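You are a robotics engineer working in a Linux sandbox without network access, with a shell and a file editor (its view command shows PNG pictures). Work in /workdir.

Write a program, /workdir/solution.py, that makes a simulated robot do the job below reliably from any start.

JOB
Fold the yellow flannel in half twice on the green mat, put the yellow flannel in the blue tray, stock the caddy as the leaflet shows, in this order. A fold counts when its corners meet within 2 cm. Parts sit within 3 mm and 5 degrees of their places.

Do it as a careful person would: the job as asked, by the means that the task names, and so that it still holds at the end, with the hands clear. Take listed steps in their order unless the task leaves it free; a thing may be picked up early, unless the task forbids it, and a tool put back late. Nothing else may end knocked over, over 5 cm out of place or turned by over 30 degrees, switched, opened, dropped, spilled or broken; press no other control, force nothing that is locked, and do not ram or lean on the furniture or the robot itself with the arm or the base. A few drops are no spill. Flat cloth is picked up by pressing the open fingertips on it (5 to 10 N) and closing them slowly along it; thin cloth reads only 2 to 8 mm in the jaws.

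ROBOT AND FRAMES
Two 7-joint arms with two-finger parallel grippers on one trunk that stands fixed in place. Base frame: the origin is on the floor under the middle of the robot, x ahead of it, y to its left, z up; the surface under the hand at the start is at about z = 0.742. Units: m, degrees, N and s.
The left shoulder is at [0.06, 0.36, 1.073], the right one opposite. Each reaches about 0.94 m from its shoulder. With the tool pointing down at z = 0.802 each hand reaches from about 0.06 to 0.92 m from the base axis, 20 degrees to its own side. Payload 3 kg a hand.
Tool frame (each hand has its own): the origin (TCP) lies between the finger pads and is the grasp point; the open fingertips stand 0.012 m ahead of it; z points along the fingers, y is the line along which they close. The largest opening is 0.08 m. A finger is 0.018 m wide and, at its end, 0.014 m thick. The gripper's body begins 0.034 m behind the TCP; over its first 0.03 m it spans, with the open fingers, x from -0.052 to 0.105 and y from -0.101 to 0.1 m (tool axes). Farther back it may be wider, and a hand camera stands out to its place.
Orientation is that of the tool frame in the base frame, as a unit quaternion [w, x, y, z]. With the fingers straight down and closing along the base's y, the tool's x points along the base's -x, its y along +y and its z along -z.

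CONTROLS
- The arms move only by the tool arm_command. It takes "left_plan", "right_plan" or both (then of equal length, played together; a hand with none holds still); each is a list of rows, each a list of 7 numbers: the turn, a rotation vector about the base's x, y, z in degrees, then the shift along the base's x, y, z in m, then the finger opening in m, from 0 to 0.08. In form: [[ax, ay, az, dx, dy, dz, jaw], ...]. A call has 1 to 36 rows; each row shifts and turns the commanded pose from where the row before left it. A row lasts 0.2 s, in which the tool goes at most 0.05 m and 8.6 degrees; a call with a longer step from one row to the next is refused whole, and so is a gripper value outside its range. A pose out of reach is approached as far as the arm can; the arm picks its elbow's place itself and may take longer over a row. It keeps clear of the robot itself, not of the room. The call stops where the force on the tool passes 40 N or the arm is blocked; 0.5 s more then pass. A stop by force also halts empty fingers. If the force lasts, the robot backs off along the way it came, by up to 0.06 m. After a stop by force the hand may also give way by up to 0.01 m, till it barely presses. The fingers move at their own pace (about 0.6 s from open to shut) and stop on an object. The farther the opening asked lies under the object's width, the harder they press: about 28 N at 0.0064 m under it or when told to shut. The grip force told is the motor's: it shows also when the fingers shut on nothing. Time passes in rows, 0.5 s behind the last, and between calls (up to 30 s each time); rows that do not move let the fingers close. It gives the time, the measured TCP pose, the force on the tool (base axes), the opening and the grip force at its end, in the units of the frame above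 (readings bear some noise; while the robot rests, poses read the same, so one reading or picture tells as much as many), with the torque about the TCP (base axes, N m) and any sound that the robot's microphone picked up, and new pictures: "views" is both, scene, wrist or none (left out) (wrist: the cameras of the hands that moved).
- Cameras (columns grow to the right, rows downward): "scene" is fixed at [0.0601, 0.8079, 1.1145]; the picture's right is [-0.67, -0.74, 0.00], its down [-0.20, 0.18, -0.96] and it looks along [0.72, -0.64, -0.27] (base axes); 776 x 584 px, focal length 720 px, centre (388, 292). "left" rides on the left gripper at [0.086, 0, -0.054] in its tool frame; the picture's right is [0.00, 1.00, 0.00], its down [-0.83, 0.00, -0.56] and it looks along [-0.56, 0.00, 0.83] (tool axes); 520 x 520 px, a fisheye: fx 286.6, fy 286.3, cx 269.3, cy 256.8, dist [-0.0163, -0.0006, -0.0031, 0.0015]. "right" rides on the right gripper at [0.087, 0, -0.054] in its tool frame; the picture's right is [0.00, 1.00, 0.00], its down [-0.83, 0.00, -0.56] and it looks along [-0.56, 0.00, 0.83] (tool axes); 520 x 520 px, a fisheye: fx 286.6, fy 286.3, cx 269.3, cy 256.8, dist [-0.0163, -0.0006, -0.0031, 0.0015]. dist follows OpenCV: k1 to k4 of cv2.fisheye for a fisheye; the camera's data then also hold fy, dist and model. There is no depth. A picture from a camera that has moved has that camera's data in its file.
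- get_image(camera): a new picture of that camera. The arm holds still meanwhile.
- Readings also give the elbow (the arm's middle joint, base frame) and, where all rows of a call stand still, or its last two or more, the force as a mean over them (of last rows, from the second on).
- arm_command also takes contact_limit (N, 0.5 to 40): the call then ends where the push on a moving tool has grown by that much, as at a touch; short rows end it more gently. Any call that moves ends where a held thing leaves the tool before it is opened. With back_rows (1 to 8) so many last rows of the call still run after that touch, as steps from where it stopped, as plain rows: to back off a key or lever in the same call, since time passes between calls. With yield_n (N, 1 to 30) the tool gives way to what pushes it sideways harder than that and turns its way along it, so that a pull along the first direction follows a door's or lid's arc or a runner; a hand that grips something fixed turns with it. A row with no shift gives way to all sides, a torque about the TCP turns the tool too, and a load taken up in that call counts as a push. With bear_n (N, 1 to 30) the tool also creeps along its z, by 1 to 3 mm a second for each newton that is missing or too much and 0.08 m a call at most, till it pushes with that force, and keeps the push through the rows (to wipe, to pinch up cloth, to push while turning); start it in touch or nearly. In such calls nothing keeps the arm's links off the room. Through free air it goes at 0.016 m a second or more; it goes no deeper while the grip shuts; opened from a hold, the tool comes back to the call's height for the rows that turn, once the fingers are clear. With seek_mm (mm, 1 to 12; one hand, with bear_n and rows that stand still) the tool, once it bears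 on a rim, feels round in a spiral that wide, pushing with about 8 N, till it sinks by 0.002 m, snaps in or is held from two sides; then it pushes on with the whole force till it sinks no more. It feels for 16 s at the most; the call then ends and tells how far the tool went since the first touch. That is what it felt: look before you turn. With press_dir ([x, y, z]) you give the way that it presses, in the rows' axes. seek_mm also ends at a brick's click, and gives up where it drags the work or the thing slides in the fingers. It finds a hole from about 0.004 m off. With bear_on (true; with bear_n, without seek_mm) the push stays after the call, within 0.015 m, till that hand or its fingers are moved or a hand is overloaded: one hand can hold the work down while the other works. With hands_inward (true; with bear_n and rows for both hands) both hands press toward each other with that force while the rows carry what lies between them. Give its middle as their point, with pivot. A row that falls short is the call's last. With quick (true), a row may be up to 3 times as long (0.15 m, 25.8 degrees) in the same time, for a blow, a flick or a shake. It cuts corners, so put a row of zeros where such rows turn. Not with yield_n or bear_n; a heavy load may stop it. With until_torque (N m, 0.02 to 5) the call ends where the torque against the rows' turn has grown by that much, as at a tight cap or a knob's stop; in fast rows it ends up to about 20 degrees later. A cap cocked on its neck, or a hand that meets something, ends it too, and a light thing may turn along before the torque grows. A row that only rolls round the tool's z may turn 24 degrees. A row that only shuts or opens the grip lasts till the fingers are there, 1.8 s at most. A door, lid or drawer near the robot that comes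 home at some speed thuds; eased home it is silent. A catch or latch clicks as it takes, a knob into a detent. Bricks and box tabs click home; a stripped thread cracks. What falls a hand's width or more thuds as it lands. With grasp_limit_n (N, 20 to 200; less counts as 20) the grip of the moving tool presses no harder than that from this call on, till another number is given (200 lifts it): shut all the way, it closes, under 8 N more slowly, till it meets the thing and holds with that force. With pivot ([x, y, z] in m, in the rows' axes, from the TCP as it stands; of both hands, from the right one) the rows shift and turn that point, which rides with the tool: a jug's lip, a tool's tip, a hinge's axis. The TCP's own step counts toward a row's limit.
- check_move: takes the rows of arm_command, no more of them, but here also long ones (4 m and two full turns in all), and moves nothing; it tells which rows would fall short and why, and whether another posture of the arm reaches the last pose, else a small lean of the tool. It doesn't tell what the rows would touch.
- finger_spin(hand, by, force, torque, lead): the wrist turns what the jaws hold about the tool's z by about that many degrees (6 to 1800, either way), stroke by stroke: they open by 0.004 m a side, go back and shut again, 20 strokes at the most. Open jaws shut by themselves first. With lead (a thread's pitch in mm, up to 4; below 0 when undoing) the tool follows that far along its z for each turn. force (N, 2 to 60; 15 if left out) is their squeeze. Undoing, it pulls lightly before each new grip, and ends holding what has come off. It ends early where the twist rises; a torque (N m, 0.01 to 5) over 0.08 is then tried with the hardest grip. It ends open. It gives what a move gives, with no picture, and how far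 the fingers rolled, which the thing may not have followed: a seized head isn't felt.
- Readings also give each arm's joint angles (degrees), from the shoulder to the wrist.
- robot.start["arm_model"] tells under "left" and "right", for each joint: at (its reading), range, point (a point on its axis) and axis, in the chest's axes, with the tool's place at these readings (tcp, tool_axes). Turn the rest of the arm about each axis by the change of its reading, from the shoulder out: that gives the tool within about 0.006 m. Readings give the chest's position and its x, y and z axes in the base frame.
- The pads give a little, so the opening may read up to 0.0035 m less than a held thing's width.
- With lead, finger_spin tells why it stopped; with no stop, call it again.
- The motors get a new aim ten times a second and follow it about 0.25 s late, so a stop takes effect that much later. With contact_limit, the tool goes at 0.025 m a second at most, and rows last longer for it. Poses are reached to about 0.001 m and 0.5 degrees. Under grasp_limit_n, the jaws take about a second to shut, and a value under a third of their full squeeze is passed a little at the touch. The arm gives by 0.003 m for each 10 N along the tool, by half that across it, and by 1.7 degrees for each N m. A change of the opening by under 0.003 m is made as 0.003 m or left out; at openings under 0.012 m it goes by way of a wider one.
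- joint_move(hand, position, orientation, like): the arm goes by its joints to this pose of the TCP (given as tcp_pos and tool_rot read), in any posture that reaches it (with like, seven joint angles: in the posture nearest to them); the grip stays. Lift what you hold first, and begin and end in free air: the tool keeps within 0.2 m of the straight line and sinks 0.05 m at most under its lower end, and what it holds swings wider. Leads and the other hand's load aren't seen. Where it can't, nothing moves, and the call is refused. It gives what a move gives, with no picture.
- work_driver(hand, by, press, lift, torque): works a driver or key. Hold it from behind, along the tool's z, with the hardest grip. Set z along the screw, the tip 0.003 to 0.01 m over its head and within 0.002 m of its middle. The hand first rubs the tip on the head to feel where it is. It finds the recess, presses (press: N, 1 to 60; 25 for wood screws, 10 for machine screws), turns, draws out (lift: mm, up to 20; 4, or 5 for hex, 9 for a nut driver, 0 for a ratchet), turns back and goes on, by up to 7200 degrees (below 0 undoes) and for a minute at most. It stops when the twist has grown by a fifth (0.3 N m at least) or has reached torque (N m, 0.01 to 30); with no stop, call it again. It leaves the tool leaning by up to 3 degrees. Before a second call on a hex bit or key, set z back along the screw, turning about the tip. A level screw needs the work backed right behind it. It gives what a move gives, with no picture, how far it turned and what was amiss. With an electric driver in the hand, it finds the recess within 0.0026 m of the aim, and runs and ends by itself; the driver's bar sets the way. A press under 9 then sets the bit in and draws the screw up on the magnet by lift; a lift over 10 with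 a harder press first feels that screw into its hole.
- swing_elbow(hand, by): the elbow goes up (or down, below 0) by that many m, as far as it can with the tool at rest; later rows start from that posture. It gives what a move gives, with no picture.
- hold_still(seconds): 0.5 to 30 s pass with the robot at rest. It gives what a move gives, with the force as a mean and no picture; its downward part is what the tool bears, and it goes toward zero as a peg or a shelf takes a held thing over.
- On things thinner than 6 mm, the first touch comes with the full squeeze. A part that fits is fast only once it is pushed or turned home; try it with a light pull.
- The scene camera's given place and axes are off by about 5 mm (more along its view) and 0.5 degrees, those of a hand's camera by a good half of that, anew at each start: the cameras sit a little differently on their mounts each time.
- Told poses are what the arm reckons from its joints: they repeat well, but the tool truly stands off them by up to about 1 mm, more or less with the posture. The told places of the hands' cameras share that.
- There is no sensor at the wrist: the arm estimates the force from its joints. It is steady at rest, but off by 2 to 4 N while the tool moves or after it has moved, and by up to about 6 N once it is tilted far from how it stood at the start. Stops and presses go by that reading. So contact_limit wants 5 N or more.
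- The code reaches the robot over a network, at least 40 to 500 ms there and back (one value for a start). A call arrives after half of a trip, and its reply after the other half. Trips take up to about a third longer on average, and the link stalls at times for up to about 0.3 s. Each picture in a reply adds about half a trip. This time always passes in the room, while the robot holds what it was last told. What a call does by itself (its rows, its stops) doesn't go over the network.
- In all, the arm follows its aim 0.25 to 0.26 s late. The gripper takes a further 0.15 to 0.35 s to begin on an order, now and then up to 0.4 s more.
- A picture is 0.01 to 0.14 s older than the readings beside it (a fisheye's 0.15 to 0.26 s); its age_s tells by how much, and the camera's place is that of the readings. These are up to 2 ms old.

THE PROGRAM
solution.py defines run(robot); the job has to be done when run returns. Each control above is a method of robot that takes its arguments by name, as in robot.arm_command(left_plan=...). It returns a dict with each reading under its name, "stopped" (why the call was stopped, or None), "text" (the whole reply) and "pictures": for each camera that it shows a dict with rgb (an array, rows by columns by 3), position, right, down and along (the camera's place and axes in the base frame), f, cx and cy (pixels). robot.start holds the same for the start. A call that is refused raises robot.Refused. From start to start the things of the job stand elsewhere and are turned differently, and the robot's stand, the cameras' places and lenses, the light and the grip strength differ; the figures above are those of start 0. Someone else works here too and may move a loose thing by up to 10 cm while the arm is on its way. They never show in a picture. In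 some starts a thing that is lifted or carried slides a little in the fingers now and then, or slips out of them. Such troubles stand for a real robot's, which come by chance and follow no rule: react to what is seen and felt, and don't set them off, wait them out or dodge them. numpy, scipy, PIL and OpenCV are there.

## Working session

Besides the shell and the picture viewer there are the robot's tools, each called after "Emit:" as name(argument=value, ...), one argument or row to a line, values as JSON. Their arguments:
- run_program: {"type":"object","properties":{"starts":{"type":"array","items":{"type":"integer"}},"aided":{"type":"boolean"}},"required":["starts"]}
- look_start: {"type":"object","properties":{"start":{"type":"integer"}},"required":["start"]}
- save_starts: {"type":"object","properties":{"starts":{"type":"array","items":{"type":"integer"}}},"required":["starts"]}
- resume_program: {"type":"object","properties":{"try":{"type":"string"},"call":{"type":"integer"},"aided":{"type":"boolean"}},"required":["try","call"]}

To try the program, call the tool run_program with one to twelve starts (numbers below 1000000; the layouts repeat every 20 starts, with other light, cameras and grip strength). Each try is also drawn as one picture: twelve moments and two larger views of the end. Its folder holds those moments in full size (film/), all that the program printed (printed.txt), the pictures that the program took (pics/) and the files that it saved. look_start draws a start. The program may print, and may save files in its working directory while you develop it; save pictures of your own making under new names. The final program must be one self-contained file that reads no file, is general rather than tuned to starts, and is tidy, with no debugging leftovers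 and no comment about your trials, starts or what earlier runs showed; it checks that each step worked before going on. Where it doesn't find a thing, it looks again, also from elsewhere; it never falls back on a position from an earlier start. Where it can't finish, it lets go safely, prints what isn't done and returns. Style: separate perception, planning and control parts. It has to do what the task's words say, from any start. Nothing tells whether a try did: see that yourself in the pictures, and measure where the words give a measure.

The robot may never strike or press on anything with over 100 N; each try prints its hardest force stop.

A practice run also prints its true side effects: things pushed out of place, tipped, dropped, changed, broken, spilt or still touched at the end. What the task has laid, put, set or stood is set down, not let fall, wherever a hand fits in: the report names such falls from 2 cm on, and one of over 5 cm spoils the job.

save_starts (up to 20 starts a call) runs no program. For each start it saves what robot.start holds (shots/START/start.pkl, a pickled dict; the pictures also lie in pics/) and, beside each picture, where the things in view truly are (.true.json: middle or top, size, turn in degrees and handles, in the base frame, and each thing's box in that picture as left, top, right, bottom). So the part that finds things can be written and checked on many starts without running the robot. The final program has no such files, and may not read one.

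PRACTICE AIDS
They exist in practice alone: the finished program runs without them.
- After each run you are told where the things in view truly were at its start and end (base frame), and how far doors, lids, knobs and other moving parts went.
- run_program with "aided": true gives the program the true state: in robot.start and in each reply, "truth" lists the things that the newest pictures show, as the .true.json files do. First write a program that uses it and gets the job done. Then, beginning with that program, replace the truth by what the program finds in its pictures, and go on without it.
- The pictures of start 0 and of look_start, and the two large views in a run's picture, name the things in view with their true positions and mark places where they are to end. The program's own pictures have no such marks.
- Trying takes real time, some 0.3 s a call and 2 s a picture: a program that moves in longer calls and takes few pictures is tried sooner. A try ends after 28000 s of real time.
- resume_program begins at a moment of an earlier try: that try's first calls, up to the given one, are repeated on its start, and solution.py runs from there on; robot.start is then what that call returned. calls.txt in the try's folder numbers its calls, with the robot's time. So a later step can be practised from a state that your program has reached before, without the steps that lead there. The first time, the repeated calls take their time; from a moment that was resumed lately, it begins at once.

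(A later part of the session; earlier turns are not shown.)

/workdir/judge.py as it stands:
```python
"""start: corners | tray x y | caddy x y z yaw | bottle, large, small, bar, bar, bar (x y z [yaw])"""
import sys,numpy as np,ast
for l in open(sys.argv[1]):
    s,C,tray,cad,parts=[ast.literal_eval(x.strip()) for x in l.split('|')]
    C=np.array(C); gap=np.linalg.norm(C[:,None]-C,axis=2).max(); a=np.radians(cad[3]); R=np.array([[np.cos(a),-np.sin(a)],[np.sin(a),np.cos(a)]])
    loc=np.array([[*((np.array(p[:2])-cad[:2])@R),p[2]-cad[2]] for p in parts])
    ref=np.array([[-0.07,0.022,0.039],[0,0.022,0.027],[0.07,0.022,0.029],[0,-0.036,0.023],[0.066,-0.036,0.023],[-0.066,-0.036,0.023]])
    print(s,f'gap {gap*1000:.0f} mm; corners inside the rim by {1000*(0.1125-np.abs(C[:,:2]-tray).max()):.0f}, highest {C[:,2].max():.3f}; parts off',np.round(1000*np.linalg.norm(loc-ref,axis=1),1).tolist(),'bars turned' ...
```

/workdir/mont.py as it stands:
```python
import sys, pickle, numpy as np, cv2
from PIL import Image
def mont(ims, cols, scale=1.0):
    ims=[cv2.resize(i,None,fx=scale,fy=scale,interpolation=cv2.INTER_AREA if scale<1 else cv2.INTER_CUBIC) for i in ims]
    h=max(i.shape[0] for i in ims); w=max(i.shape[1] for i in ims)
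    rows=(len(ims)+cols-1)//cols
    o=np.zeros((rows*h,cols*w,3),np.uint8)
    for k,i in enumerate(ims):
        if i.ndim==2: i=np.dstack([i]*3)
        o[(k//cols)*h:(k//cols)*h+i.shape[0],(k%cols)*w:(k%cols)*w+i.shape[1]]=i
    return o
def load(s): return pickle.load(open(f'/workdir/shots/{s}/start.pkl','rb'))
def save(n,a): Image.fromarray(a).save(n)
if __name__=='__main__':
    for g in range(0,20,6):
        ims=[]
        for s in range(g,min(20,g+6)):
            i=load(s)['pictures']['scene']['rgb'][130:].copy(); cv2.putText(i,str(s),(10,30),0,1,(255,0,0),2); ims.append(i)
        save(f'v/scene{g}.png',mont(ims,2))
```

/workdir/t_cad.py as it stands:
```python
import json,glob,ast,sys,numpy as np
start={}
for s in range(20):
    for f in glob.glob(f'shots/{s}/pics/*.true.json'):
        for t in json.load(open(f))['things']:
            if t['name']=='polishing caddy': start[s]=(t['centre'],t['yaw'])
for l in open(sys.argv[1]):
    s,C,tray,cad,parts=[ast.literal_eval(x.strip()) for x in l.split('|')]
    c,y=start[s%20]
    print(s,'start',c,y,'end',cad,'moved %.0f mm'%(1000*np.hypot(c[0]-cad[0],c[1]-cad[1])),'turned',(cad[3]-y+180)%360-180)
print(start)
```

Emit:
run_program(
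  starts=[212,213,214,215,216,217,218,219,223,227,229,231],
)

```text
start 212: the program ran to its end; ended at 696 s after 397 calls; force stops 4, the hardest at 40 N; side effects: none; picture: runs/070_start212/film.png
truly, at the start (base frame, m): yellow flannel middle [0.698, 0.011, 0.764], its own corners [[0.687, 0.113, 0.743], [0.742, 0.02, 0.743], [0.613, -0.077, 0.743], [0.706, -0.007, 0.792]], 21% lying open; green mat top [0.758, 0.08, 0.742], turned -90.0 degrees; tray top [0.728, -0.26, 0.744], turned -90.0 degrees; polishing caddy middle [0.882, 0.483, 0.756], turned 72.0 degrees; polish bottle middle [0.741, 0.308, 0.784], turned 143.0 degrees; large felt bob middle [0.662, 0.406, 0.771], turned 70.0 degrees; small felt bob middle [0.738, 0.459, 0.773], turned 70.0 degrees; compound bar middle [0.594, 0.477, 0.767], turned 7.0 degrees; compound bar middle [0.645, 0.544, 0.767], turned -7.0 degrees; compound bar middle [0.657, 0.339, 0.767], turned 149.0 degrees; blue tray middle [0.728, -0.26, 0.755], turned -90.0 degrees
truly, at the end (base frame, m): yellow flannel middle [0.743, -0.252, 0.749], its own corners [[0.693, -0.158, 0.746], [0.688, -0.16, 0.749], [0.692, -0.161, 0.751], [0.698, -0.159, 0.745]], 26% lying open; green mat top [0.758, 0.08, 0.742], turned -90.0 degrees; tray top [0.728, -0.26, 0.744], turned -90.0 degrees; polishing caddy middle [0.873, 0.515, 0.756], turned 76.0 degrees; polish bottle middle [0.834, 0.452, 0.795], turned 169.0 degrees; large felt bob middle [0.852, 0.521, 0.783], turned 56.0 degrees; small felt bob middle [0.87, 0.588, 0.785], turned 97.0 degrees; compound bar middle [0.907, 0.506, 0.779], turned -104.0 degrees; compound bar middle [0.924, 0.57, 0.779], turned 75.0 degrees; compound bar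 middle [0.892, 0.443, 0.779], turned 73.0 degrees; blue tray middle [0.728, -0.26, 0.755], turned -90.0 degrees
The flannel lies folded in the tray and the caddy is stocked.

start 213: the program ran to its end; ended at 616 s after 331 calls; force stops 0; side effects: none; picture: runs/070_start213/film.png
truly, at the start (base frame, m): yellow flannel middle [0.696, -0.038, 0.762], its own corners [[0.687, 0.071, 0.743], [0.742, -0.028, 0.743], [0.613, -0.115, 0.744], [0.718, -0.063, 0.794]], 23% lying open; green mat top [0.758, 0.03, 0.742], turned -90.0 degrees; tray top [0.728, -0.31, 0.744], turned -90.0 degrees; polishing caddy middle [0.877, 0.317, 0.757], turned -168.0 degrees; polish bottle middle [0.681, 0.305, 0.783], turned -131.0 degrees; large felt bob middle [0.789, 0.476, 0.771], turned -128.0 degrees; small felt bob middle [0.631, 0.586, 0.773], turned -92.0 degrees; compound bar middle [0.632, 0.464, 0.767], turned -54.0 degrees; compound bar middle [0.693, 0.465, 0.767], turned -148.0 degrees; compound bar middle [0.616, 0.319, 0.767], turned 119.0 degrees; blue tray middle [0.728, -0.31, 0.755], turned -90.0 degrees
truly, at the end (base frame, m): yellow flannel middle [0.739, -0.305, 0.749], its own corners [[0.692, -0.209, 0.745], [0.688, -0.216, 0.75], [0.684, -0.214, 0.748], [0.685, -0.21, 0.746]], 26% lying open; green mat top [0.758, 0.03, 0.742], turned -90.0 degrees; tray top [0.728, -0.31, 0.744], turned -90.0 degrees; polishing caddy middle [0.84, 0.32, 0.757], turned -146.0 degrees; polish bottle middle [0.909, 0.341, 0.796], turned -117.0 degrees; large felt bob middle [0.852, 0.302, 0.784], turned -144.0 degrees; small felt bob middle [0.794, 0.264, 0.787], turned -118.0 degrees; compound bar middle [0.819, 0.35, 0.78],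 turned -146.0 degrees; compound bar middle [0.765, 0.313, 0.781], turned -146.0 degrees; compound bar middle [0.874, 0.387, 0.78], turned 34.0 degrees; blue tray middle [0.728, -0.31, 0.755], turned -90.0 degrees
The flannel lies folded in the tray and the caddy is stocked.

start 214: the program ran to its end; ended at 566 s after 329 calls; force stops 0; side effects: none; picture: runs/070_start214/film.png
truly, at the start (base frame, m): yellow flannel middle [0.74, -0.093, 0.762], its own corners [[0.75, 0.027, 0.743], [0.796, -0.071, 0.743], [0.662, -0.182, 0.745], [0.743, -0.116, 0.799]], 23% lying open; green mat top [0.758, -0.12, 0.742], turned -90.0 degrees; tray top [0.728, -0.46, 0.744], turned -90.0 degrees; polishing caddy middle [0.827, 0.247, 0.756], turned 9.0 degrees; polish bottle middle [0.678, 0.217, 0.783], turned 109.0 degrees; large felt bob middle [0.595, 0.292, 0.771], turned -173.0 degrees; small felt bob middle [0.669, 0.391, 0.773], turned 149.0 degrees; compound bar middle [0.662, 0.289, 0.767], turned 62.0 degrees; compound bar middle [0.672, 0.142, 0.767], turned -72.0 degrees; compound bar middle [0.611, 0.104, 0.768], turned 12.0 degrees; blue tray middle [0.728, -0.46, 0.755], turned -90.0 degrees
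truly, at the end (base frame, m): yellow flannel middle [0.739, -0.455, 0.748], its own corners [[0.684, -0.365, 0.745], [0.681, -0.367, 0.752], [0.677, -0.366, 0.749], [0.676, -0.368, 0.747]], 26% lying open; green mat top [0.758, -0.12, 0.742], turned -90.0 degrees; tray top [0.728, -0.46, 0.744], turned -90.0 degrees; polishing caddy middle [0.826, 0.247, 0.756], turned 9.0 degrees; polish bottle middle [0.754, 0.259, 0.795], turned 127.0 degrees; large felt bob middle [0.822, 0.27, 0.783], turned 178.0 degrees; small felt bob middle [0.892, 0.28, 0.785], turned 158.0 degrees; compound bar middle [0.832, 0.213, 0.779], turned 9.0 degrees; compound bar middle [0.897, 0.223, 0.779], turned -171.0 degrees; compound bar middle [0.766, 0.202, 0.779], turned 9.0 degrees; blue tray middle [0.728, -0.46, 0.755], turned -90.0 degrees
The flannel lies folded in the tray and the caddy is stocked.

start 215: the program ran to its end; ended at 1004 s after 593 calls; force stops 1, the hardest at 40 N; side effects: none; picture: runs/070_start215/film.png
truly, at the start (base frame, m): yellow flannel middle [0.724, -0.11, 0.762], its own corners [[0.686, -0.009, 0.743], [0.768, -0.091, 0.743], [0.675, -0.209, 0.743], [0.736, -0.141, 0.774]], 22% lying open; tray top [0.728, -0.41, 0.744], turned -90.0 degrees; polishing caddy middle [0.813, 0.183, 0.757], turned 38.0 degrees; polish bottle middle [0.63, 0.37, 0.783], turned -131.0 degrees; large felt bob middle [0.732, 0.488, 0.771], turned -16.0 degrees; small felt bob middle [0.587, 0.226, 0.773], turned 48.0 degrees; compound bar middle [0.654, 0.175, 0.767], turned -123.0 degrees; compound bar middle [0.805, 0.33, 0.767], turned 127.0 degrees; compound bar middle [0.736, 0.368, 0.767], turned 28.0 degrees; blue tray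 middle [0.728, -0.41, 0.755], turned -90.0 degrees
truly, at the end (base frame, m): yellow flannel middle [0.736, -0.399, 0.749], its own corners [[0.683, -0.309, 0.754], [0.692, -0.304, 0.753], [0.687, -0.304, 0.753], [0.688, -0.324, 0.752]], 26% lying open; green mat top [0.758, -0.07, 0.742], turned -90.0 degrees; tray top [0.728, -0.41, 0.744], turned -90.0 degrees; polishing caddy middle [0.813, 0.183, 0.757], turned 38.0 degrees; polish bottle middle [0.744, 0.157, 0.797], turned -143.0 degrees; large felt bob middle [0.799, 0.201, 0.784], turned -38.0 degrees; small felt bob middle [0.855, 0.244, 0.786], turned 46.0 degrees; compound bar middle [0.835, 0.156, 0.781], turned -142.0 degrees; compound bar middle [0.886, 0.196, 0.781], turned -142.0 degrees; compound bar middle [0.782, 0.115, 0.782], turned -142.0 degrees; blue tray middle [0.728, -0.41, 0.755], turned -90.0 degrees
The flannel lies folded in the tray and the caddy is stocked.

start 216: the program ran to its end; ended at 502 s after 306 calls; force stops 0; side effects: none; picture: runs/070_start216/film.png
truly, at the start (base frame, m): yellow flannel middle [0.709, -0.179, 0.763], its own corners [[0.667, -0.081, 0.743], [0.755, -0.171, 0.743], [0.656, -0.278, 0.743], [0.766, -0.172, 0.773]], 20% lying open; green mat top [0.758, -0.12, 0.742], turned -90.0 degrees; tray top [0.728, -0.46, 0.744], turned -90.0 degrees; polishing caddy middle [0.845, 0.282, 0.756], turned -105.0 degrees; polish bottle middle [0.718, 0.315, 0.783], turned -35.0 degrees; large felt bob middle [0.679, 0.243, 0.771], turned -51.0 degrees; small felt bob middle [0.682, 0.125, 0.773], turned 137.0 degrees; compound bar middle [0.593, 0.26, 0.767], turned -9.0 degrees; compound bar middle [0.585, 0.2, 0.767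], turned 28.0 degrees; compound bar middle [0.796, 0.128, 0.767], turned -141.0 degrees; blue tray middle [0.728, -0.46, 0.755], turned -90.0 degrees
truly, at the end (base frame, m): yellow flannel middle [0.734, -0.458, 0.75], its own corners [[0.683, -0.366, 0.745], [0.676, -0.374, 0.751], [0.676, -0.367, 0.747], [0.676, -0.369, 0.746]], 25% lying open; green mat top [0.758, -0.12, 0.742], turned -90.0 degrees; tray top [0.728, -0.46, 0.744], turned -90.0 degrees; polishing caddy middle [0.843, 0.282, 0.756], turned -104.0 degrees; polish bottle middle [0.882, 0.343, 0.795], turned -9.0 degrees; large felt bob middle [0.864, 0.276, 0.783], turned -145.0 degrees; small felt bob middle [0.848, 0.209, 0.785], turned 132.0 degrees; compound bar middle [0.808, 0.29, 0.779], turned 76.0 degrees; compound bar middle [0.791, 0.226, 0.779], turned 76.0 degrees; compound bar middle [0.824, 0.354, 0.779], turned -104.0 degrees; blue tray middle [0.728, -0.46, 0.755], turned -90.0 degrees
The flannel lies folded in the tray and the caddy is stocked.

start 217: the program ran to its end; ended at 1022 s after 489 calls; force stops 1, the hardest at 40 N; side effects: none; picture: runs/070_start217/film.png
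truly, at the start (base frame, m): yellow flannel middle [0.725, -0.003, 0.762], its own corners [[0.748, 0.111, 0.743], [0.765, -0.02, 0.744], [0.655, -0.112, 0.743], [0.722, -0.035, 0.79]], 22% lying open; green mat top [0.808, -0.02, 0.742], turned -90.0 degrees; tray top [0.778, -0.36, 0.744], turned -90.0 degrees; polishing caddy middle [0.848, 0.315, 0.756], turned -90.0 degrees; polish bottle middle [0.695, 0.213, 0.783], turned -130.0 degrees; large felt bob middle [0.627, 0.395, 0.771], turned 10.0 degrees; small felt bob middle [0.633, 0.269, 0.773], turned -6.0 degrees; compound bar middle [0.737, 0.423, 0.767], turned 62.0 degrees; compound bar middle [0.649, 0.539, 0.767], turned -84.0 degrees; compound bar middle [0.956, 0.319, 0.767], turned -178.0 degrees
truly, at the end (base frame, m): yellow flannel middle [0.792, -0.357, 0.75], its own corners [[0.74, -0.268, 0.746], [0.729, -0.27, 0.745], [0.732, -0.27, 0.751], [0.735, -0.271, 0.752]], 25% lying open; green mat top [0.808, -0.02, 0.742], turned -90.0 degrees; tray top [0.778, -0.36, 0.744], turned -90.0 degrees; polishing caddy middle [0.847, 0.315, 0.756], turned -90.0 degrees; polish bottle middle [0.868, 0.384, 0.795], turned -120.0 degrees; large felt bob middle [0.869, 0.315, 0.783], turned -30.0 degrees; small felt bob middle [0.869, 0.245, 0.785], turned -5.0 degrees; compound bar middle [0.811, 0.314, 0.779], turned 90.0 degrees; compound bar middle [0.811, 0.249, 0.779], turned -89.0 degrees; compound bar middle [0.811, 0.38, 0.779], turned 90.0 degrees; blue tray middle [0.778, -0.36, 0.755], turned -90.0 degrees
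The flannel lies folded in the tray and the caddy is stocked.

start 218: the program ran to its end; ended at 579 s after 354 calls; force stops 0; side effects: none; picture: runs/070_start218/film.png
truly, at the start (base frame, m): yellow flannel middle [0.767, -0.02, 0.76], its own corners [[0.726, 0.087, 0.743], [0.807, 0.013, 0.743], [0.715, -0.131, 0.745], [0.785, -0.064, 0.77]], 23% lying open; green mat top [0.758, 0.03, 0.742], turned -90.0 degrees; tray top [0.728, -0.31, 0.744], turned -90.0 degrees; polishing caddy middle [0.846, 0.4, 0.756], turned -158.0 degrees; polish bottle middle [0.618, 0.457, 0.783], turned 155.0 degrees; large felt bob middle [0.671, 0.578, 0.771], turned 160.0 degrees; small felt bob middle [0.789, 0.572, 0.773], turned -174.0 degrees; compound bar middle [0.79, 0.256, 0.769], turned -63.0 degrees; compound bar middle [0.599, 0.285, 0.767], turned 57.0 degrees; compound bar middle [0.676, 0.342, 0.767], turned -95.0 degrees
truly, at the end (base frame, m): yellow flannel middle [0.739, -0.301, 0.749], its own corners [[0.681, -0.211, 0.747], [0.687, -0.217, 0.747], [0.689, -0.209, 0.745], [0.686, -0.212, 0.752]], 26% lying open; green mat top [0.758, 0.03, 0.742], turned -90.0 degrees; tray top [0.728, -0.31, 0.744], turned -90.0 degrees; polishing caddy middle [0.82, 0.399, 0.756], turned -130.0 degrees; polish bottle middle [0.881, 0.438, 0.795], turned 154.0 degrees; large felt bob middle [0.837, 0.385, 0.783], turned 147.0 degrees; small felt bob middle [0.791, 0.332, 0.785], turned 167.0 degrees; compound bar middle [0.793, 0.421, 0.779], turned 49.0 degrees; compound bar middle [0.749, 0.372, 0.779], turned 50.0 degrees; compound bar middle [0.835, 0.473, 0.779], turned -131.0 degrees; blue tray middle [0.728, -0.31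, 0.755], turned -90.0 degrees
The flannel lies folded in the tray and the caddy is stocked.

start 219: the program ran to its end; ended at 807 s after 389 calls; force stops 1, the hardest at 40 N; side effects: none; picture: runs/070_start219/film.png
truly, at the start (base frame, m): yellow flannel middle [0.696, -0.054, 0.76], its own corners [[0.681, 0.059, 0.743], [0.749, -0.023, 0.743], [0.645, -0.166, 0.743], [0.757, -0.097, 0.743]], 23% lying open; green mat top [0.758, -0.02, 0.742], turned -90.0 degrees; tray top [0.728, -0.36, 0.744], turned -90.0 degrees; polishing caddy middle [0.844, 0.327, 0.756], turned 152.0 degrees; polish bottle middle [0.639, 0.407, 0.783], turned 95.0 degrees; large felt bob middle [0.644, 0.481, 0.771], turned -89.0 degrees; small felt bob middle [0.582, 0.28, 0.773], turned 49.0 degrees; compound bar middle [0.712, 0.516, 0.767], turned -15.0 degrees; compound bar middle [0.768, 0.476, 0.767], turned -71.0 degrees; compound bar middle [0.676, 0.274, 0.767], turned 86.0 degrees; blue tray middle [0.728, -0.36, 0.755], turned -90.0 degrees
truly, at the end (base frame, m): yellow flannel middle [0.741, -0.353, 0.75], its own corners [[0.693, -0.261, 0.746], [0.686, -0.259, 0.748], [0.69, -0.261, 0.751], [0.699, -0.261, 0.745]], 25% lying open; green mat top [0.758, -0.02, 0.742], turned -90.0 degrees; tray top [0.728, -0.36, 0.744], turned -90.0 degrees; polishing caddy middle [0.868, 0.368, 0.756], turned 169.0 degrees; polish bottle middle [0.932, 0.333, 0.795], turned 54.0 degrees; large felt bob middle [0.864, 0.346, 0.783], turned 180.0 degrees; small felt bob middle [0.796, 0.36, 0.785], turned 8.0 degrees; compound bar middle [0.876, 0.403, 0.779], turned -11.0 degrees; compound bar middle [0.811, 0.416, 0.779], turned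 166.0 degrees; compound bar middle [0.94, 0.391, 0.779], turned -12.0 degrees; blue tray middle [0.728, -0.36, 0.755], turned -90.0 degrees
The flannel lies folded in the tray and the caddy is stocked.

start 223: the program ran to its end; ended at 936 s after 611 calls; force stops 1, the hardest at 40 N; side effects: none; picture: runs/070_start223/film.png
truly, at the start (base frame, m): yellow flannel middle [0.774, -0.187, 0.764], its own corners [[0.724, -0.105, 0.743], [0.807, -0.16, 0.743], [0.736, -0.298, 0.748], [0.801, -0.217, 0.789]], 19% lying open; green mat top [0.758, -0.22, 0.742], turned -90.0 degrees; tray top [0.728, -0.56, 0.744], turned -90.0 degrees; polishing caddy middle [0.876, 0.14, 0.756], turned 16.0 degrees; polish bottle middle [0.796, -0.055, 0.785], turned 86.0 degrees; large felt bob middle [0.587, 0.169, 0.771], turned -169.0 degrees; small felt bob middle [0.643, 0.046, 0.773], turned 98.0 degrees; compound bar middle [0.702, 0.322, 0.767], turned 159.0 degrees; compound bar middle [0.59, 0.096, 0.767], turned -178.0 degrees; compound bar middle [0.705, 0.156, 0.767], turned 56.0 degrees; blue tray middle [0.728, -0.56, 0.755], turned -90.0 degrees
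truly, at the end (base frame, m): yellow flannel middle [0.74, -0.553, 0.75], its own corners [[0.686, -0.464, 0.751], [0.692, -0.46, 0.745], [0.684, -0.46, 0.747], [0.68, -0.464, 0.749]], 25% lying open; green mat top [0.758, -0.22, 0.742], turned -90.0 degrees; tray top [0.728, -0.56, 0.744], turned -90.0 degrees; polishing caddy middle [0.809, 0.159, 0.756], turned 15.0 degrees; polish bottle middle [0.724, 0.033, 0.758], turned -177.0 degrees; large felt bob middle [0.803, 0.181, 0.783], turned -144.0 degrees; small felt bob middle [0.872, 0.198, 0.785], turned 83.0 degrees; compound bar middle [0.773, 0.33, 0.767], turned 180.0 degrees; compound bar middle [0.629, 0.35, 0.767], turned -180.0 degrees; compound bar middle [0.64, -0.1, 0.769], turned -40.0 degrees; blue tray middle [0.728, -0.56, 0.755], turned -90.0 degrees
Giving up, as stopped in row 3 (left hand): the held thing left the tool; the commanded pose is now the measured one.
Not done: stocking the caddy; leaving the stocked caddy where it stood.

start 227: the program ran to its end; ended at 694 s after 347 calls; force stops 1, the hardest at 40 N; side effects: none; picture: runs/070_start227/film.png
truly, at the start (base frame, m): yellow flannel middle [0.751, -0.152, 0.761], its own corners [[0.78, -0.047, 0.743], [0.808, -0.159, 0.743], [0.64, -0.212, 0.744], [0.755, -0.175, 0.782]], 24% lying open; green mat top [0.808, -0.12, 0.742], turned -90.0 degrees; tray top [0.778, -0.46, 0.744], turned -90.0 degrees; polishing caddy middle [0.823, 0.228, 0.756], turned -77.0 degrees; polish bottle middle [0.628, 0.389, 0.783], turned -106.0 degrees; large felt bob middle [0.646, 0.148, 0.771], turned 20.0 degrees; small felt bob middle [0.944, 0.241, 0.773], turned 164.0 degrees; compound bar middle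 [0.711, 0.234, 0.767], turned -72.0 degrees; compound bar middle [0.801, 0.442, 0.767], turned -80.0 degrees; compound bar middle [0.625, 0.231, 0.767], turned 88.0 degrees; blue tray middle [0.778, -0.46, 0.755], turned -90.0 degrees
truly, at the end (base frame, m): yellow flannel middle [0.785, -0.449, 0.751], its own corners [[0.744, -0.353, 0.756], [0.728, -0.36, 0.749], [0.729, -0.362, 0.756], [0.737, -0.361, 0.753]], 26% lying open; green mat top [0.808, -0.12, 0.742], turned -90.0 degrees; tray top [0.778, -0.46, 0.744], turned -90.0 degrees; polishing caddy middle [0.823, 0.228, 0.756], turned -77.0 degrees; polish bottle middle [0.829, 0.302, 0.795], turned -134.0 degrees; large felt bob middle [0.844, 0.234, 0.783], turned 13.0 degrees; small felt bob middle [0.86, 0.165, 0.785], turned 59.0 degrees; compound bar middle [0.788, 0.221, 0.779], turned -77.0 degrees; compound bar middle [0.802, 0.156, 0.779], turned -77.0 degrees; compound bar middle [0.774, 0.285, 0.779], turned 102.0 degrees; blue tray middle [0.778, -0.46, 0.755], turned -90.0 degrees
The flannel lies folded in the tray and the caddy is stocked.

start 229: the program ran to its end; ended at 559 s after 347 calls; force stops 1, the hardest at 40 N; side effects: none; picture: runs/070_start229/film.png
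truly, at the start (base frame, m): yellow flannel middle [0.804, -0.111, 0.761], its own corners [[0.767, -0.013, 0.743], [0.846, -0.083, 0.748], [0.761, -0.23, 0.743], [0.828, -0.108, 0.769]], 22% lying open; green mat top [0.758, -0.12, 0.742], turned -90.0 degrees; tray top [0.728, -0.46, 0.744], turned -90.0 degrees; polishing caddy middle [0.865, 0.307, 0.756], turned 137.0 degrees; polish bottle middle [0.698, 0.15, 0.783], turned -174.0 degrees; large felt bob middle [0.644, 0.367, 0.771], turned -99.0 degrees; small felt bob middle [0.592, 0.27, 0.773], turned -1.0 degrees; compound bar middle [0.631, 0.188, 0.767], turned -30.0 degrees; compound bar middle [0.692, 0.265, 0.767], turned -49.0 degrees; compound bar middle [0.569, 0.176, 0.767], turned -173.0 degrees
truly, at the end (base frame, m): yellow flannel middle [0.74, -0.459, 0.749], its own corners [[0.684, -0.369, 0.745], [0.679, -0.381, 0.754], [0.676, -0.372, 0.75], [0.676, -0.371, 0.747]], 25% lying open; green mat top [0.758, -0.12, 0.742], turned -90.0 degrees; tray top [0.728, -0.46, 0.744], turned -90.0 degrees; polishing caddy middle [0.856, 0.308, 0.756], turned 120.0 degrees; polish bottle middle [0.872, 0.235, 0.795], turned -94.0 degrees; large felt bob middle [0.838, 0.296, 0.783], turned -29.0 degrees; small felt bob middle [0.803, 0.357, 0.785], turned 39.0 degrees; compound bar middle [0.887, 0.325, 0.779], turned -60.0 degrees; compound bar middle [0.854, 0.383, 0.779], turned -57.0 degrees; compound bar middle [0.92, 0.268, 0.779], turned -60.0 degrees; blue tray middle [0.728, -0.46, 0.755], turned -90.0 degrees
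The flannel lies folded in the tray and the caddy is stocked.

start 231: the program ran to its end; ended at 527 s after 323 calls; force stops 1, the hardest at 40 N; side effects: none; picture: runs/070_start231/film.png
truly, at the start (base frame, m): yellow flannel middle [0.675, -0.085, 0.761], its own corners [[0.689, 0.032, 0.743], [0.724, -0.075, 0.743], [0.583, -0.177, 0.743], [0.752, -0.162, 0.746]], 25% lying open; green mat top [0.758, -0.02, 0.742], turned -90.0 degrees; tray top [0.728, -0.36, 0.744], turned -90.0 degrees; polishing caddy middle [0.85, 0.25, 0.757], turned 141.0 degrees; polish bottle middle [0.804, 0.459, 0.783], turned -7.0 degrees; large felt bob middle [0.687, 0.419, 0.771], turned -12.0 degrees; small felt bob middle [0.75, 0.416, 0.773], turned 16.0 degrees; compound bar middle [0.591, 0.369, 0.767], turned 132.0 degrees; compound bar middle [0.591, 0.442, 0.767], turned 162.0 degrees; compound bar middle [0.615, 0.287, 0.767], turned 97.0 degrees; blue tray middle [0.728, -0.36, 0.755], turned -90.0 degrees
truly, at the end (base frame, m): yellow flannel middle [0.74, -0.352, 0.749], its own corners [[0.693, -0.255, 0.745], [0.687, -0.263, 0.75], [0.685, -0.263, 0.749], [0.687, -0.256, 0.747]], 26% lying open; green mat top [0.758, -0.02, 0.742], turned -90.0 degrees; tray top [0.728, -0.36, 0.744], turned -90.0 degrees; polishing caddy middle [0.838, 0.251, 0.757], turned 122.0 degrees; polish bottle middle [0.856, 0.181, 0.797], turned -25.0 degrees; large felt bob middle [0.819, 0.24, 0.784], turned 50.0 degrees; small felt bob middle [0.782, 0.299, 0.786], turned 58.0 degrees; compound bar middle [0.868, 0.27, 0.781], turned 123.0 degrees; compound bar middle [0.833, 0.327, 0.78], turned 125.0 degrees; compound bar middle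 [0.904, 0.216, 0.781], turned 122.0 degrees; blue tray middle [0.728, -0.36, 0.755], turned -90.0 degrees
The flannel lies folded in the tray and the caddy is stocked.
```

```bash
cd /workdir; cat > v/070.txt <<'E'
212|[[0.693,-0.158,0.746],[0.688,-0.16,0.749],[0.692,-0.161,0.751],[0.698,-0.159,0.745]]|[0.728,-0.26]|[0.873,0.515,0.756,76]|[[0.834,0.452,0.795],[0.852,0.521,0.783],[0.87,0.588,0.785],[0.907,0.506,0.779,-104],[0.924,0.57,0.779,75],[0.892,0.443,0.779,73]]
213|[[0.692,-0.209,0.745],[0.688,-0.216,0.75],[0.684,-0.214,0.748],[0.685,-0.21,0.746]]|[0.728,-0.31]|[0.84,0.32,0.757,-146]|[[0.909,0.341,0.796],[0.852,0.302,0.784],[0.794,0.264,0.787],[0.819,0.35,0.78,-146],[0.765,0.313,0.781,-146],[0.874,0.387,0.78,34]]
214|[[0.684,-0.365,0.745],[0.681,-0.367,0.752],[0.677,-0.366,0.749],[0.676,-0.368,0.747]]|[0.728,-0.46]|[0.826,0.247,0.756,9]|[[0.754,0.259,0.795],[0.822,0.27,0.783],[0.892,0.28,0.785],[0.832,0.213,0.779,9],[0.897,0.223,0.779,-171],[0.766,0.202,0.779,9]]
215|[[0.683,-0.309,0.754],[0.692,-0.304,0.753],[0.687,-0.304,0.753],[0.688,-0.324,0.752]]|[0.728,-0.41]|[0.813,0.183,0.757,38]|[[0.744,0.157,0.797],[0.799,0.201,0.784],[0.855,0.244,0.786],[0.835,0.156,0.781,-142],[0.886,0.196,0.781,-142],[0.782,0.115,0.782,-142]]
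216|[[0.683,-0.366,0.745],[0.676,-0.374,0.751],[0.676,-0.367,0.747],[0.676,-0.369,0.746]]|[0.728,-0.46]|[0.843,0.282,0.756,-104]|[[0.882,0.343,0.795],[0.864,0.276,0.783],[0.848,0.209,0.785],[0.808,0.29,0.779,76],[0.791,0.226,0.779,76],[0.824,0.354,0.779,-104]]
217|[[0.74,-0.268,0.746],[0.729,-0.27,0.745],[0.732,-0.27,0.751],[0.735,-0.271,0.752]]|[0.778,-0.36]|[0.847,0.315,0.756,-90]|[[0.868,0.384,0.795],[0.869,0.315,0.783],[0.869,0.245,0.785],[0.811,0.314,0.779,90],[0.811,0.249,0.779,-89],[0.811,0.38,0.779,90]]
218|[[0.681,-0.211,0.747],[0.687,-0.217,0.747],[0.689,-0.209,0.745],[0.686,-0.212,0.752]]|[0.728,-0.31]|[0.82,0.399,0.756,-130]|[[0.881,0.438,0.795],[0.837,0.385,0.783],[0.791,0.332,0.785],[0.793,0.421,0.779,49],[0.749,0.372,0.779,50],[0.835,0.473,0.779,-131]]
219|[[0.693,-0.261,0.746],[0.686,-0.259,0.748],[0.69,-0.261,0.751],[0.699,-0.261,0.745]]|[0.728,-0.36]|[0.868,0.368,0.756,169]|[[0.932,0.333,0.795],[0.864,0.346,0.783],[0.796,0.36,0.785],[0.876,0.403,0.779,-11],[0.811,0.416,0.779,166],[0.94,0.391,0.779,-12]]
223|[[0.686,-0.464,0.751],[0.692,-0.46,0.745],[0.684,-0.46,0.747],[0.68,-0.464,0.749]]|[0.728,-0.56]|[0.809,0.159,0.756,15]|[[0.724,0.033,0.758],[0.803,0.181,0.783],[0.872,0.198,0.785],[0.773,0.33,0.767,180],[0.629,0.35,0.767,-180],[0.64,-0.1,0.769,-40]]
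227|[[0.744,-0.353,0.756],[0.728,-0.36,0.749],[0.729,-0.362,0.756],[0.737,-0.361,0.753]]|[0.778,-0.46]|[0.823,0.228,0.756,-77]|[[0.829,0.302,0.795],[0.844,0.234,0.783],[0.86,0.165,0.785],[0.788,0.221,0.779,-77],[0.802,0.156,0.779,-77],[0.774,0.285,0.779,102]]
229|[[0.684,-0.369,0.745],[0.679,-0.381,0.754],[0.676,-0.372,0.75],[0.676,-0.371,0.747]]|[0.728,-0.46]|[0.856,0.308,0.756,120]|[[0.872,0.235,0.795],[0.838,0.296,0.783],[0.803,0.357,0.785],[0.887,0.325,0.779,-60],[0.854,0.383,0.779,-57],[0.92,0.268,0.779,-60]]
231|[[0.693,-0.255,0.745],[0.687,-0.263,0.75],[0.685,-0.263,0.749],[0.687,-0.256,0.747]]|[0.728,-0.36]|[0.838,0.251,0.757,122]|[[0.856,0.181,0.797],[0.819,0.24,0.784],[0.782,0.299,0.786],[0.868,0.27,0.781,123],[0.833,0.327,0.78,125],[0.904,0.216,0.781,122]]
E
sed -i 's/gap {gap\*1000:.0f}/gap {gap*1000:.1f}/' judge.py; python3 judge.py v/070.txt; python3 t_cad.py v/070.txt | head -12; grep -n -i "stop\|left the" runs/070_start223/calls.txt | cut -c1-220; tail -5 runs/070_start223/calls.txt; cat t_seq.py
```

```text
212 gap 10.8 mm; corners inside the rim by 10, highest 0.751; parts off [0.8, 0.8, 1.4, 1.0, 0.3, 0.7] bars turned [0, -1, -3]
213 gap 9.9 mm; corners inside the rim by 11, highest 0.750; parts off [1.3, 0.4, 1.7, 0.9, 1.0, 0.6] bars turned [0, 0, 0]
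214 gap 8.8 mm; corners inside the rim by 17, highest 0.752; parts off [1.4, 1.4, 0.4, 1.6, 1.2, 1.0] bars turned [0, 0, 0]
215 gap 20.4 mm; corners inside the rim by 7, highest 0.754; parts off [1.1, 0.8, 0.7, 1.7, 1.7, 2.5] bars turned [0, 0, 0]
216 gap 12.2 mm; corners inside the rim by 18, highest 0.751; parts off [1.8, 0.8, 0.6, 0.7, 1.3, 0.7] bars turned [0, 0, 0]
217 gap 11.2 mm; corners inside the rim by 21, highest 0.752; parts off [1.4, 0.0, 0.0, 1.0, 0.0, 1.0] bars turned [0, 1, 0]
218 gap 8.5 mm; corners inside the rim by 11, highest 0.752; parts off [1.0, 0.2, 1.1, 1.3, 1.1, 0.3] bars turned [-1, 0, -1]
219 gap 13.5 mm; corners inside the rim by 12, highest 0.751; parts off [0.5, 0.5, 0.9, 1.2, 0.9, 0.4] bars turned [0, -3, -1]
223 gap 13.3 mm; corners inside the rim by 12, highest 0.751; parts off [134.8, 0.8, 1.1, 211.0, 328.2, 236.9] bars turned [-15, -15, -55]
227 gap 18.8 mm; corners inside the rim by 5, highest 0.756; parts off [0.9, 1.1, 0.3, 1.1, 0.9, 1.2] bars turned [0, 0, -1]
229 gap 15.8 mm; corners inside the rim by 21, highest 0.754; parts off [1.4, 1.5, 1.2, 1.0, 0.2, 0.9] bars turned [0, 3, 0]
231 gap 12.0 mm; corners inside the rim by 8, highest 0.750; parts off [1.5, 0.7, 0.4, 1.1, 1.1, 2.2] bars turned [1, 3, 0]
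212 start [0.882, 0.484, 0.756] 73.0 end [0.873, 0.515, 0.756, 76] moved 32 mm turned 3.0
213 start [0.877, 0.317, 0.757] -168.0 end [0.84, 0.32, 0.757, -146] moved 37 mm turned 22.0
214 start [0.826, 0.248, 0.756] 9.0 end [0.826, 0.247, 0.756, 9] moved 1 mm turned 0.0
215 start [0.813, 0.183, 0.757] 38.0 end [0.813, 0.183, 0.757, 38] moved 0 mm turned 0.0
216 start [0.844, 0.282, 0.756] -105.0 end [0.843, 0.282, 0.756, -104] moved 1 mm turned 1.0
217 start [0.848, 0.315, 0.756] -90.0 end [0.847, 0.315, 0.756, -90] moved 1 mm turned 0.0
218 start [0.846, 0.4, 0.756] -158.0 end [0.82, 0.399, 0.756, -130] moved 26 mm turned 28.0
219 start [0.844, 0.327, 0.756] 152.0 end [0.868, 0.368, 0.756, 169] moved 48 mm turned 17.0
223 start [0.876, 0.14, 0.756] 16.0 end [0.809, 0.159, 0.756, 15] moved 70 mm turned -1.0
227 start [0.823, 0.228, 0.756] -77.0 end [0.823, 0.228, 0.756, -77] moved 0 mm turned 0.0
229 start [0.865, 0.307, 0.756] 137.0 end [0.856, 0.308, 0.756, 120] moved 9 mm turned -17.0
231 start [0.85, 0.25, 0.757] 141.0 end [0.838, 0.251, 0.757, 122] moved 12 mm turned -19.0
607 928.3 s arm_command
608 930.3 s arm_command
609 931.5 s arm_command
610 932.7 s arm_command
611 935.7 s arm_command
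import sys,glob,json,cv2,numpy as np
from PIL import Image
from mont import mont,save
r,s,lo,hi=sys.argv[1],sys.argv[2],int(sys.argv[3]),int(sys.argv[4]); ims=[]
for f in sorted(glob.glob(f'runs/{r}_start{s}/pics/*.png'),key=lambda f:int(f.split('/')[-1].split('_')[0])):
    n=int(f.split('/')[-1].split('_')[0])
    if lo<=n<=hi and 'scene' not in f:
        i=cv2.resize(np.array(Image.open(f).convert('RGB'))[20:420,40:500],None,fx=0.38,fy=0.38,interpolation=cv2.INTER_AREA); cv2.putText(i,f"{n}{f.split('_')[-1][0]}",(3,14),0,0.5,(255,255,255),1); ims.append(i)
save('v/a.png',mont(ims,10))
```

View /workdir/runs/070_start223/film.png

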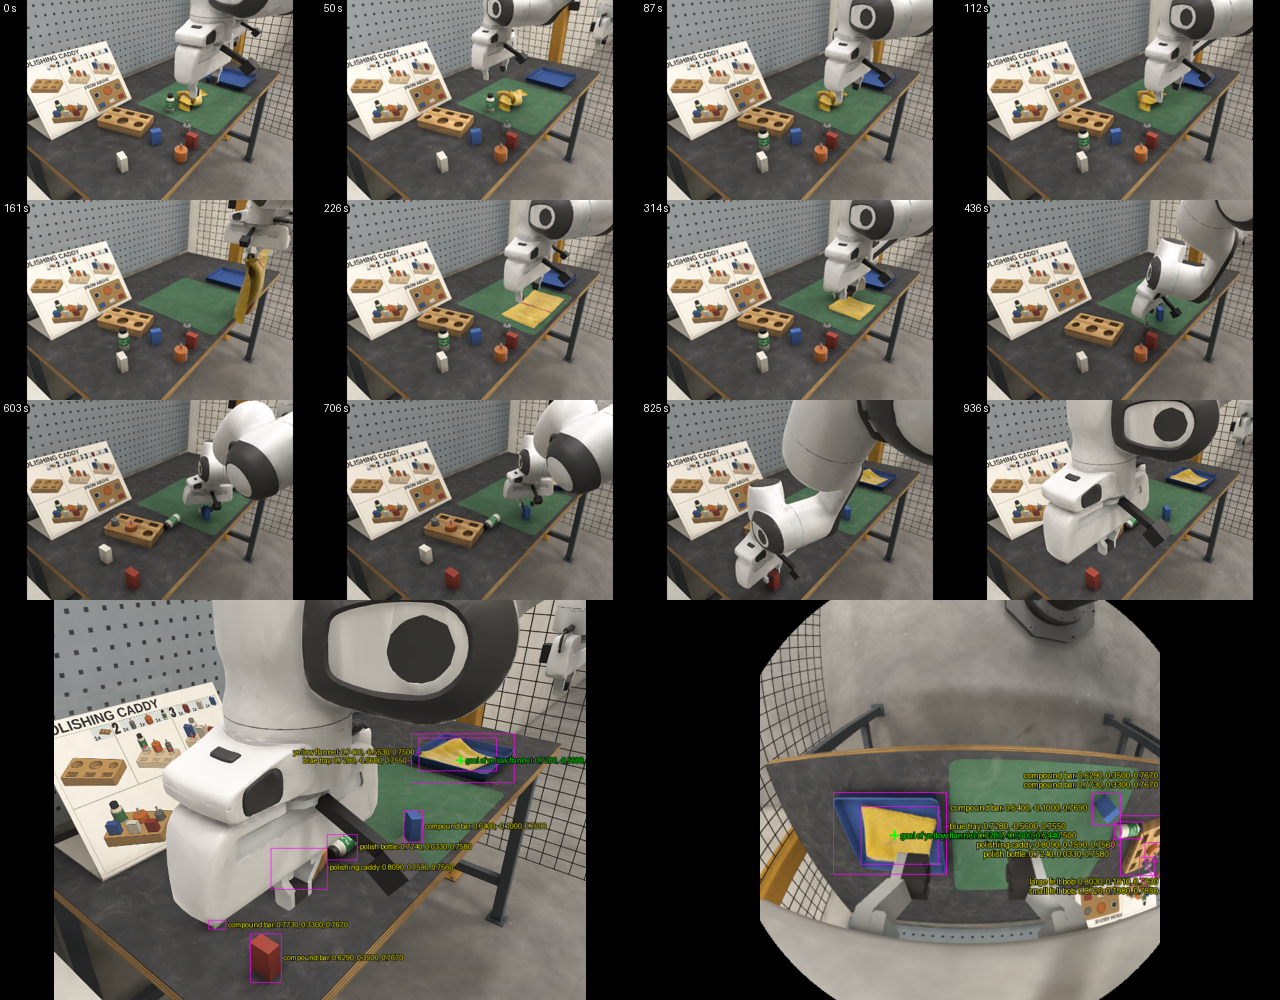

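```bash
cd /workdir; python3 t_seq.py 070 223 215 611; awk '{print $1,$2,$4}' runs/070_start223/calls.txt | sed -n 295,420p | awk '{printf "%s:%s:%s ",$1,$2,substr($3,1,3)}'
```

```text
295:494.3:get 296:495.4:arm 297:498.5:arm 298:500.1:arm 299:503.1:arm 300:505.6:arm 301:506.6:hol 302:506.7:get 303:508.8:arm 304:509.8:hol 305:509.9:get 306:514.9:che 307:517.7:arm 308:518.8:hol 309:518.9:get 310:520.2:arm 311:522.2:arm 312:523.2:arm 313:524.6:arm 314:526.6:arm 315:528.0:arm 316:529.2:arm 317:530.3:hol 318:530.4:get 319:532.3:che 320:534.9:arm 321:536.0:hol 322:536.1:get 323:537.5:arm 324:539.5:arm 325:540.7:arm 326:542.4:arm 327:544.4:arm 328:546.1:arm 329:547.3:arm 330:548.4:hol 331:548.5:get 332:550.0:che 333:552.6:arm 334:553.7:hol 335:553.8:get 336:555.2:arm 337:557.2:arm 338:558.4:arm 339:560.1:arm 340:562.2:arm 341:563.6:arm 342:565.0:arm 343:566.0:hol 344:566.1:get 345:569.8:arm 346:570.9:hol 347:571.0:get 348:572.9:arm 349:574.0:hol 350:574.1:get 351:576.2:che 352:578.4:arm 353:579.5:hol 354:579.5:get 355:580.9:arm 356:582.9:arm 357:584.1:arm 358:587.1:arm 359:589.2:arm 360:590.5:arm 361:592.0:arm 362:593.0:hol 363:593.1:get 364:594.9:che 365:598.6:arm 366:599.7:hol 367:599.8:get 368:601.1:arm 369:603.1:arm 370:604.3:arm 371:605.5:arm 372:607.6:arm 373:609.3:arm 374:610.7:arm 375:611.8:hol 376:611.9:get 377:613.5:che 378:617.0:arm 379:618.2:hol 380:618.2:get 381:619.6:arm 382:621.6:arm 383:622.9:arm 384:624.1:arm 385:626.1:arm 386:627.8:arm 387:629.1:arm 388:630.2:hol 389:630.3:get 390:633.8:arm 391:634.9:hol 392:635.0:get 393:637.0:arm 394:638.1:hol 395:638.2:get 396:640.3:che 397:643.1:arm 398:644.2:hol 399:644.3:get 400:645.6:arm 401:647.6:arm 402:648.8:arm 403:650.0:arm 404:652.0:arm 405:653.4:arm 406:654.8:arm 407:655.9:hol 408:656.0:get 409:657.4:che 410:661.2:arm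 411:662.3:hol 412:662.4:get 413:663.8:arm 414:665.8:arm 415:667.0:arm 416:668.2:arm 417:670.2:arm 418:671.6:arm 419:673.0:arm 420:674.1:hol 
```

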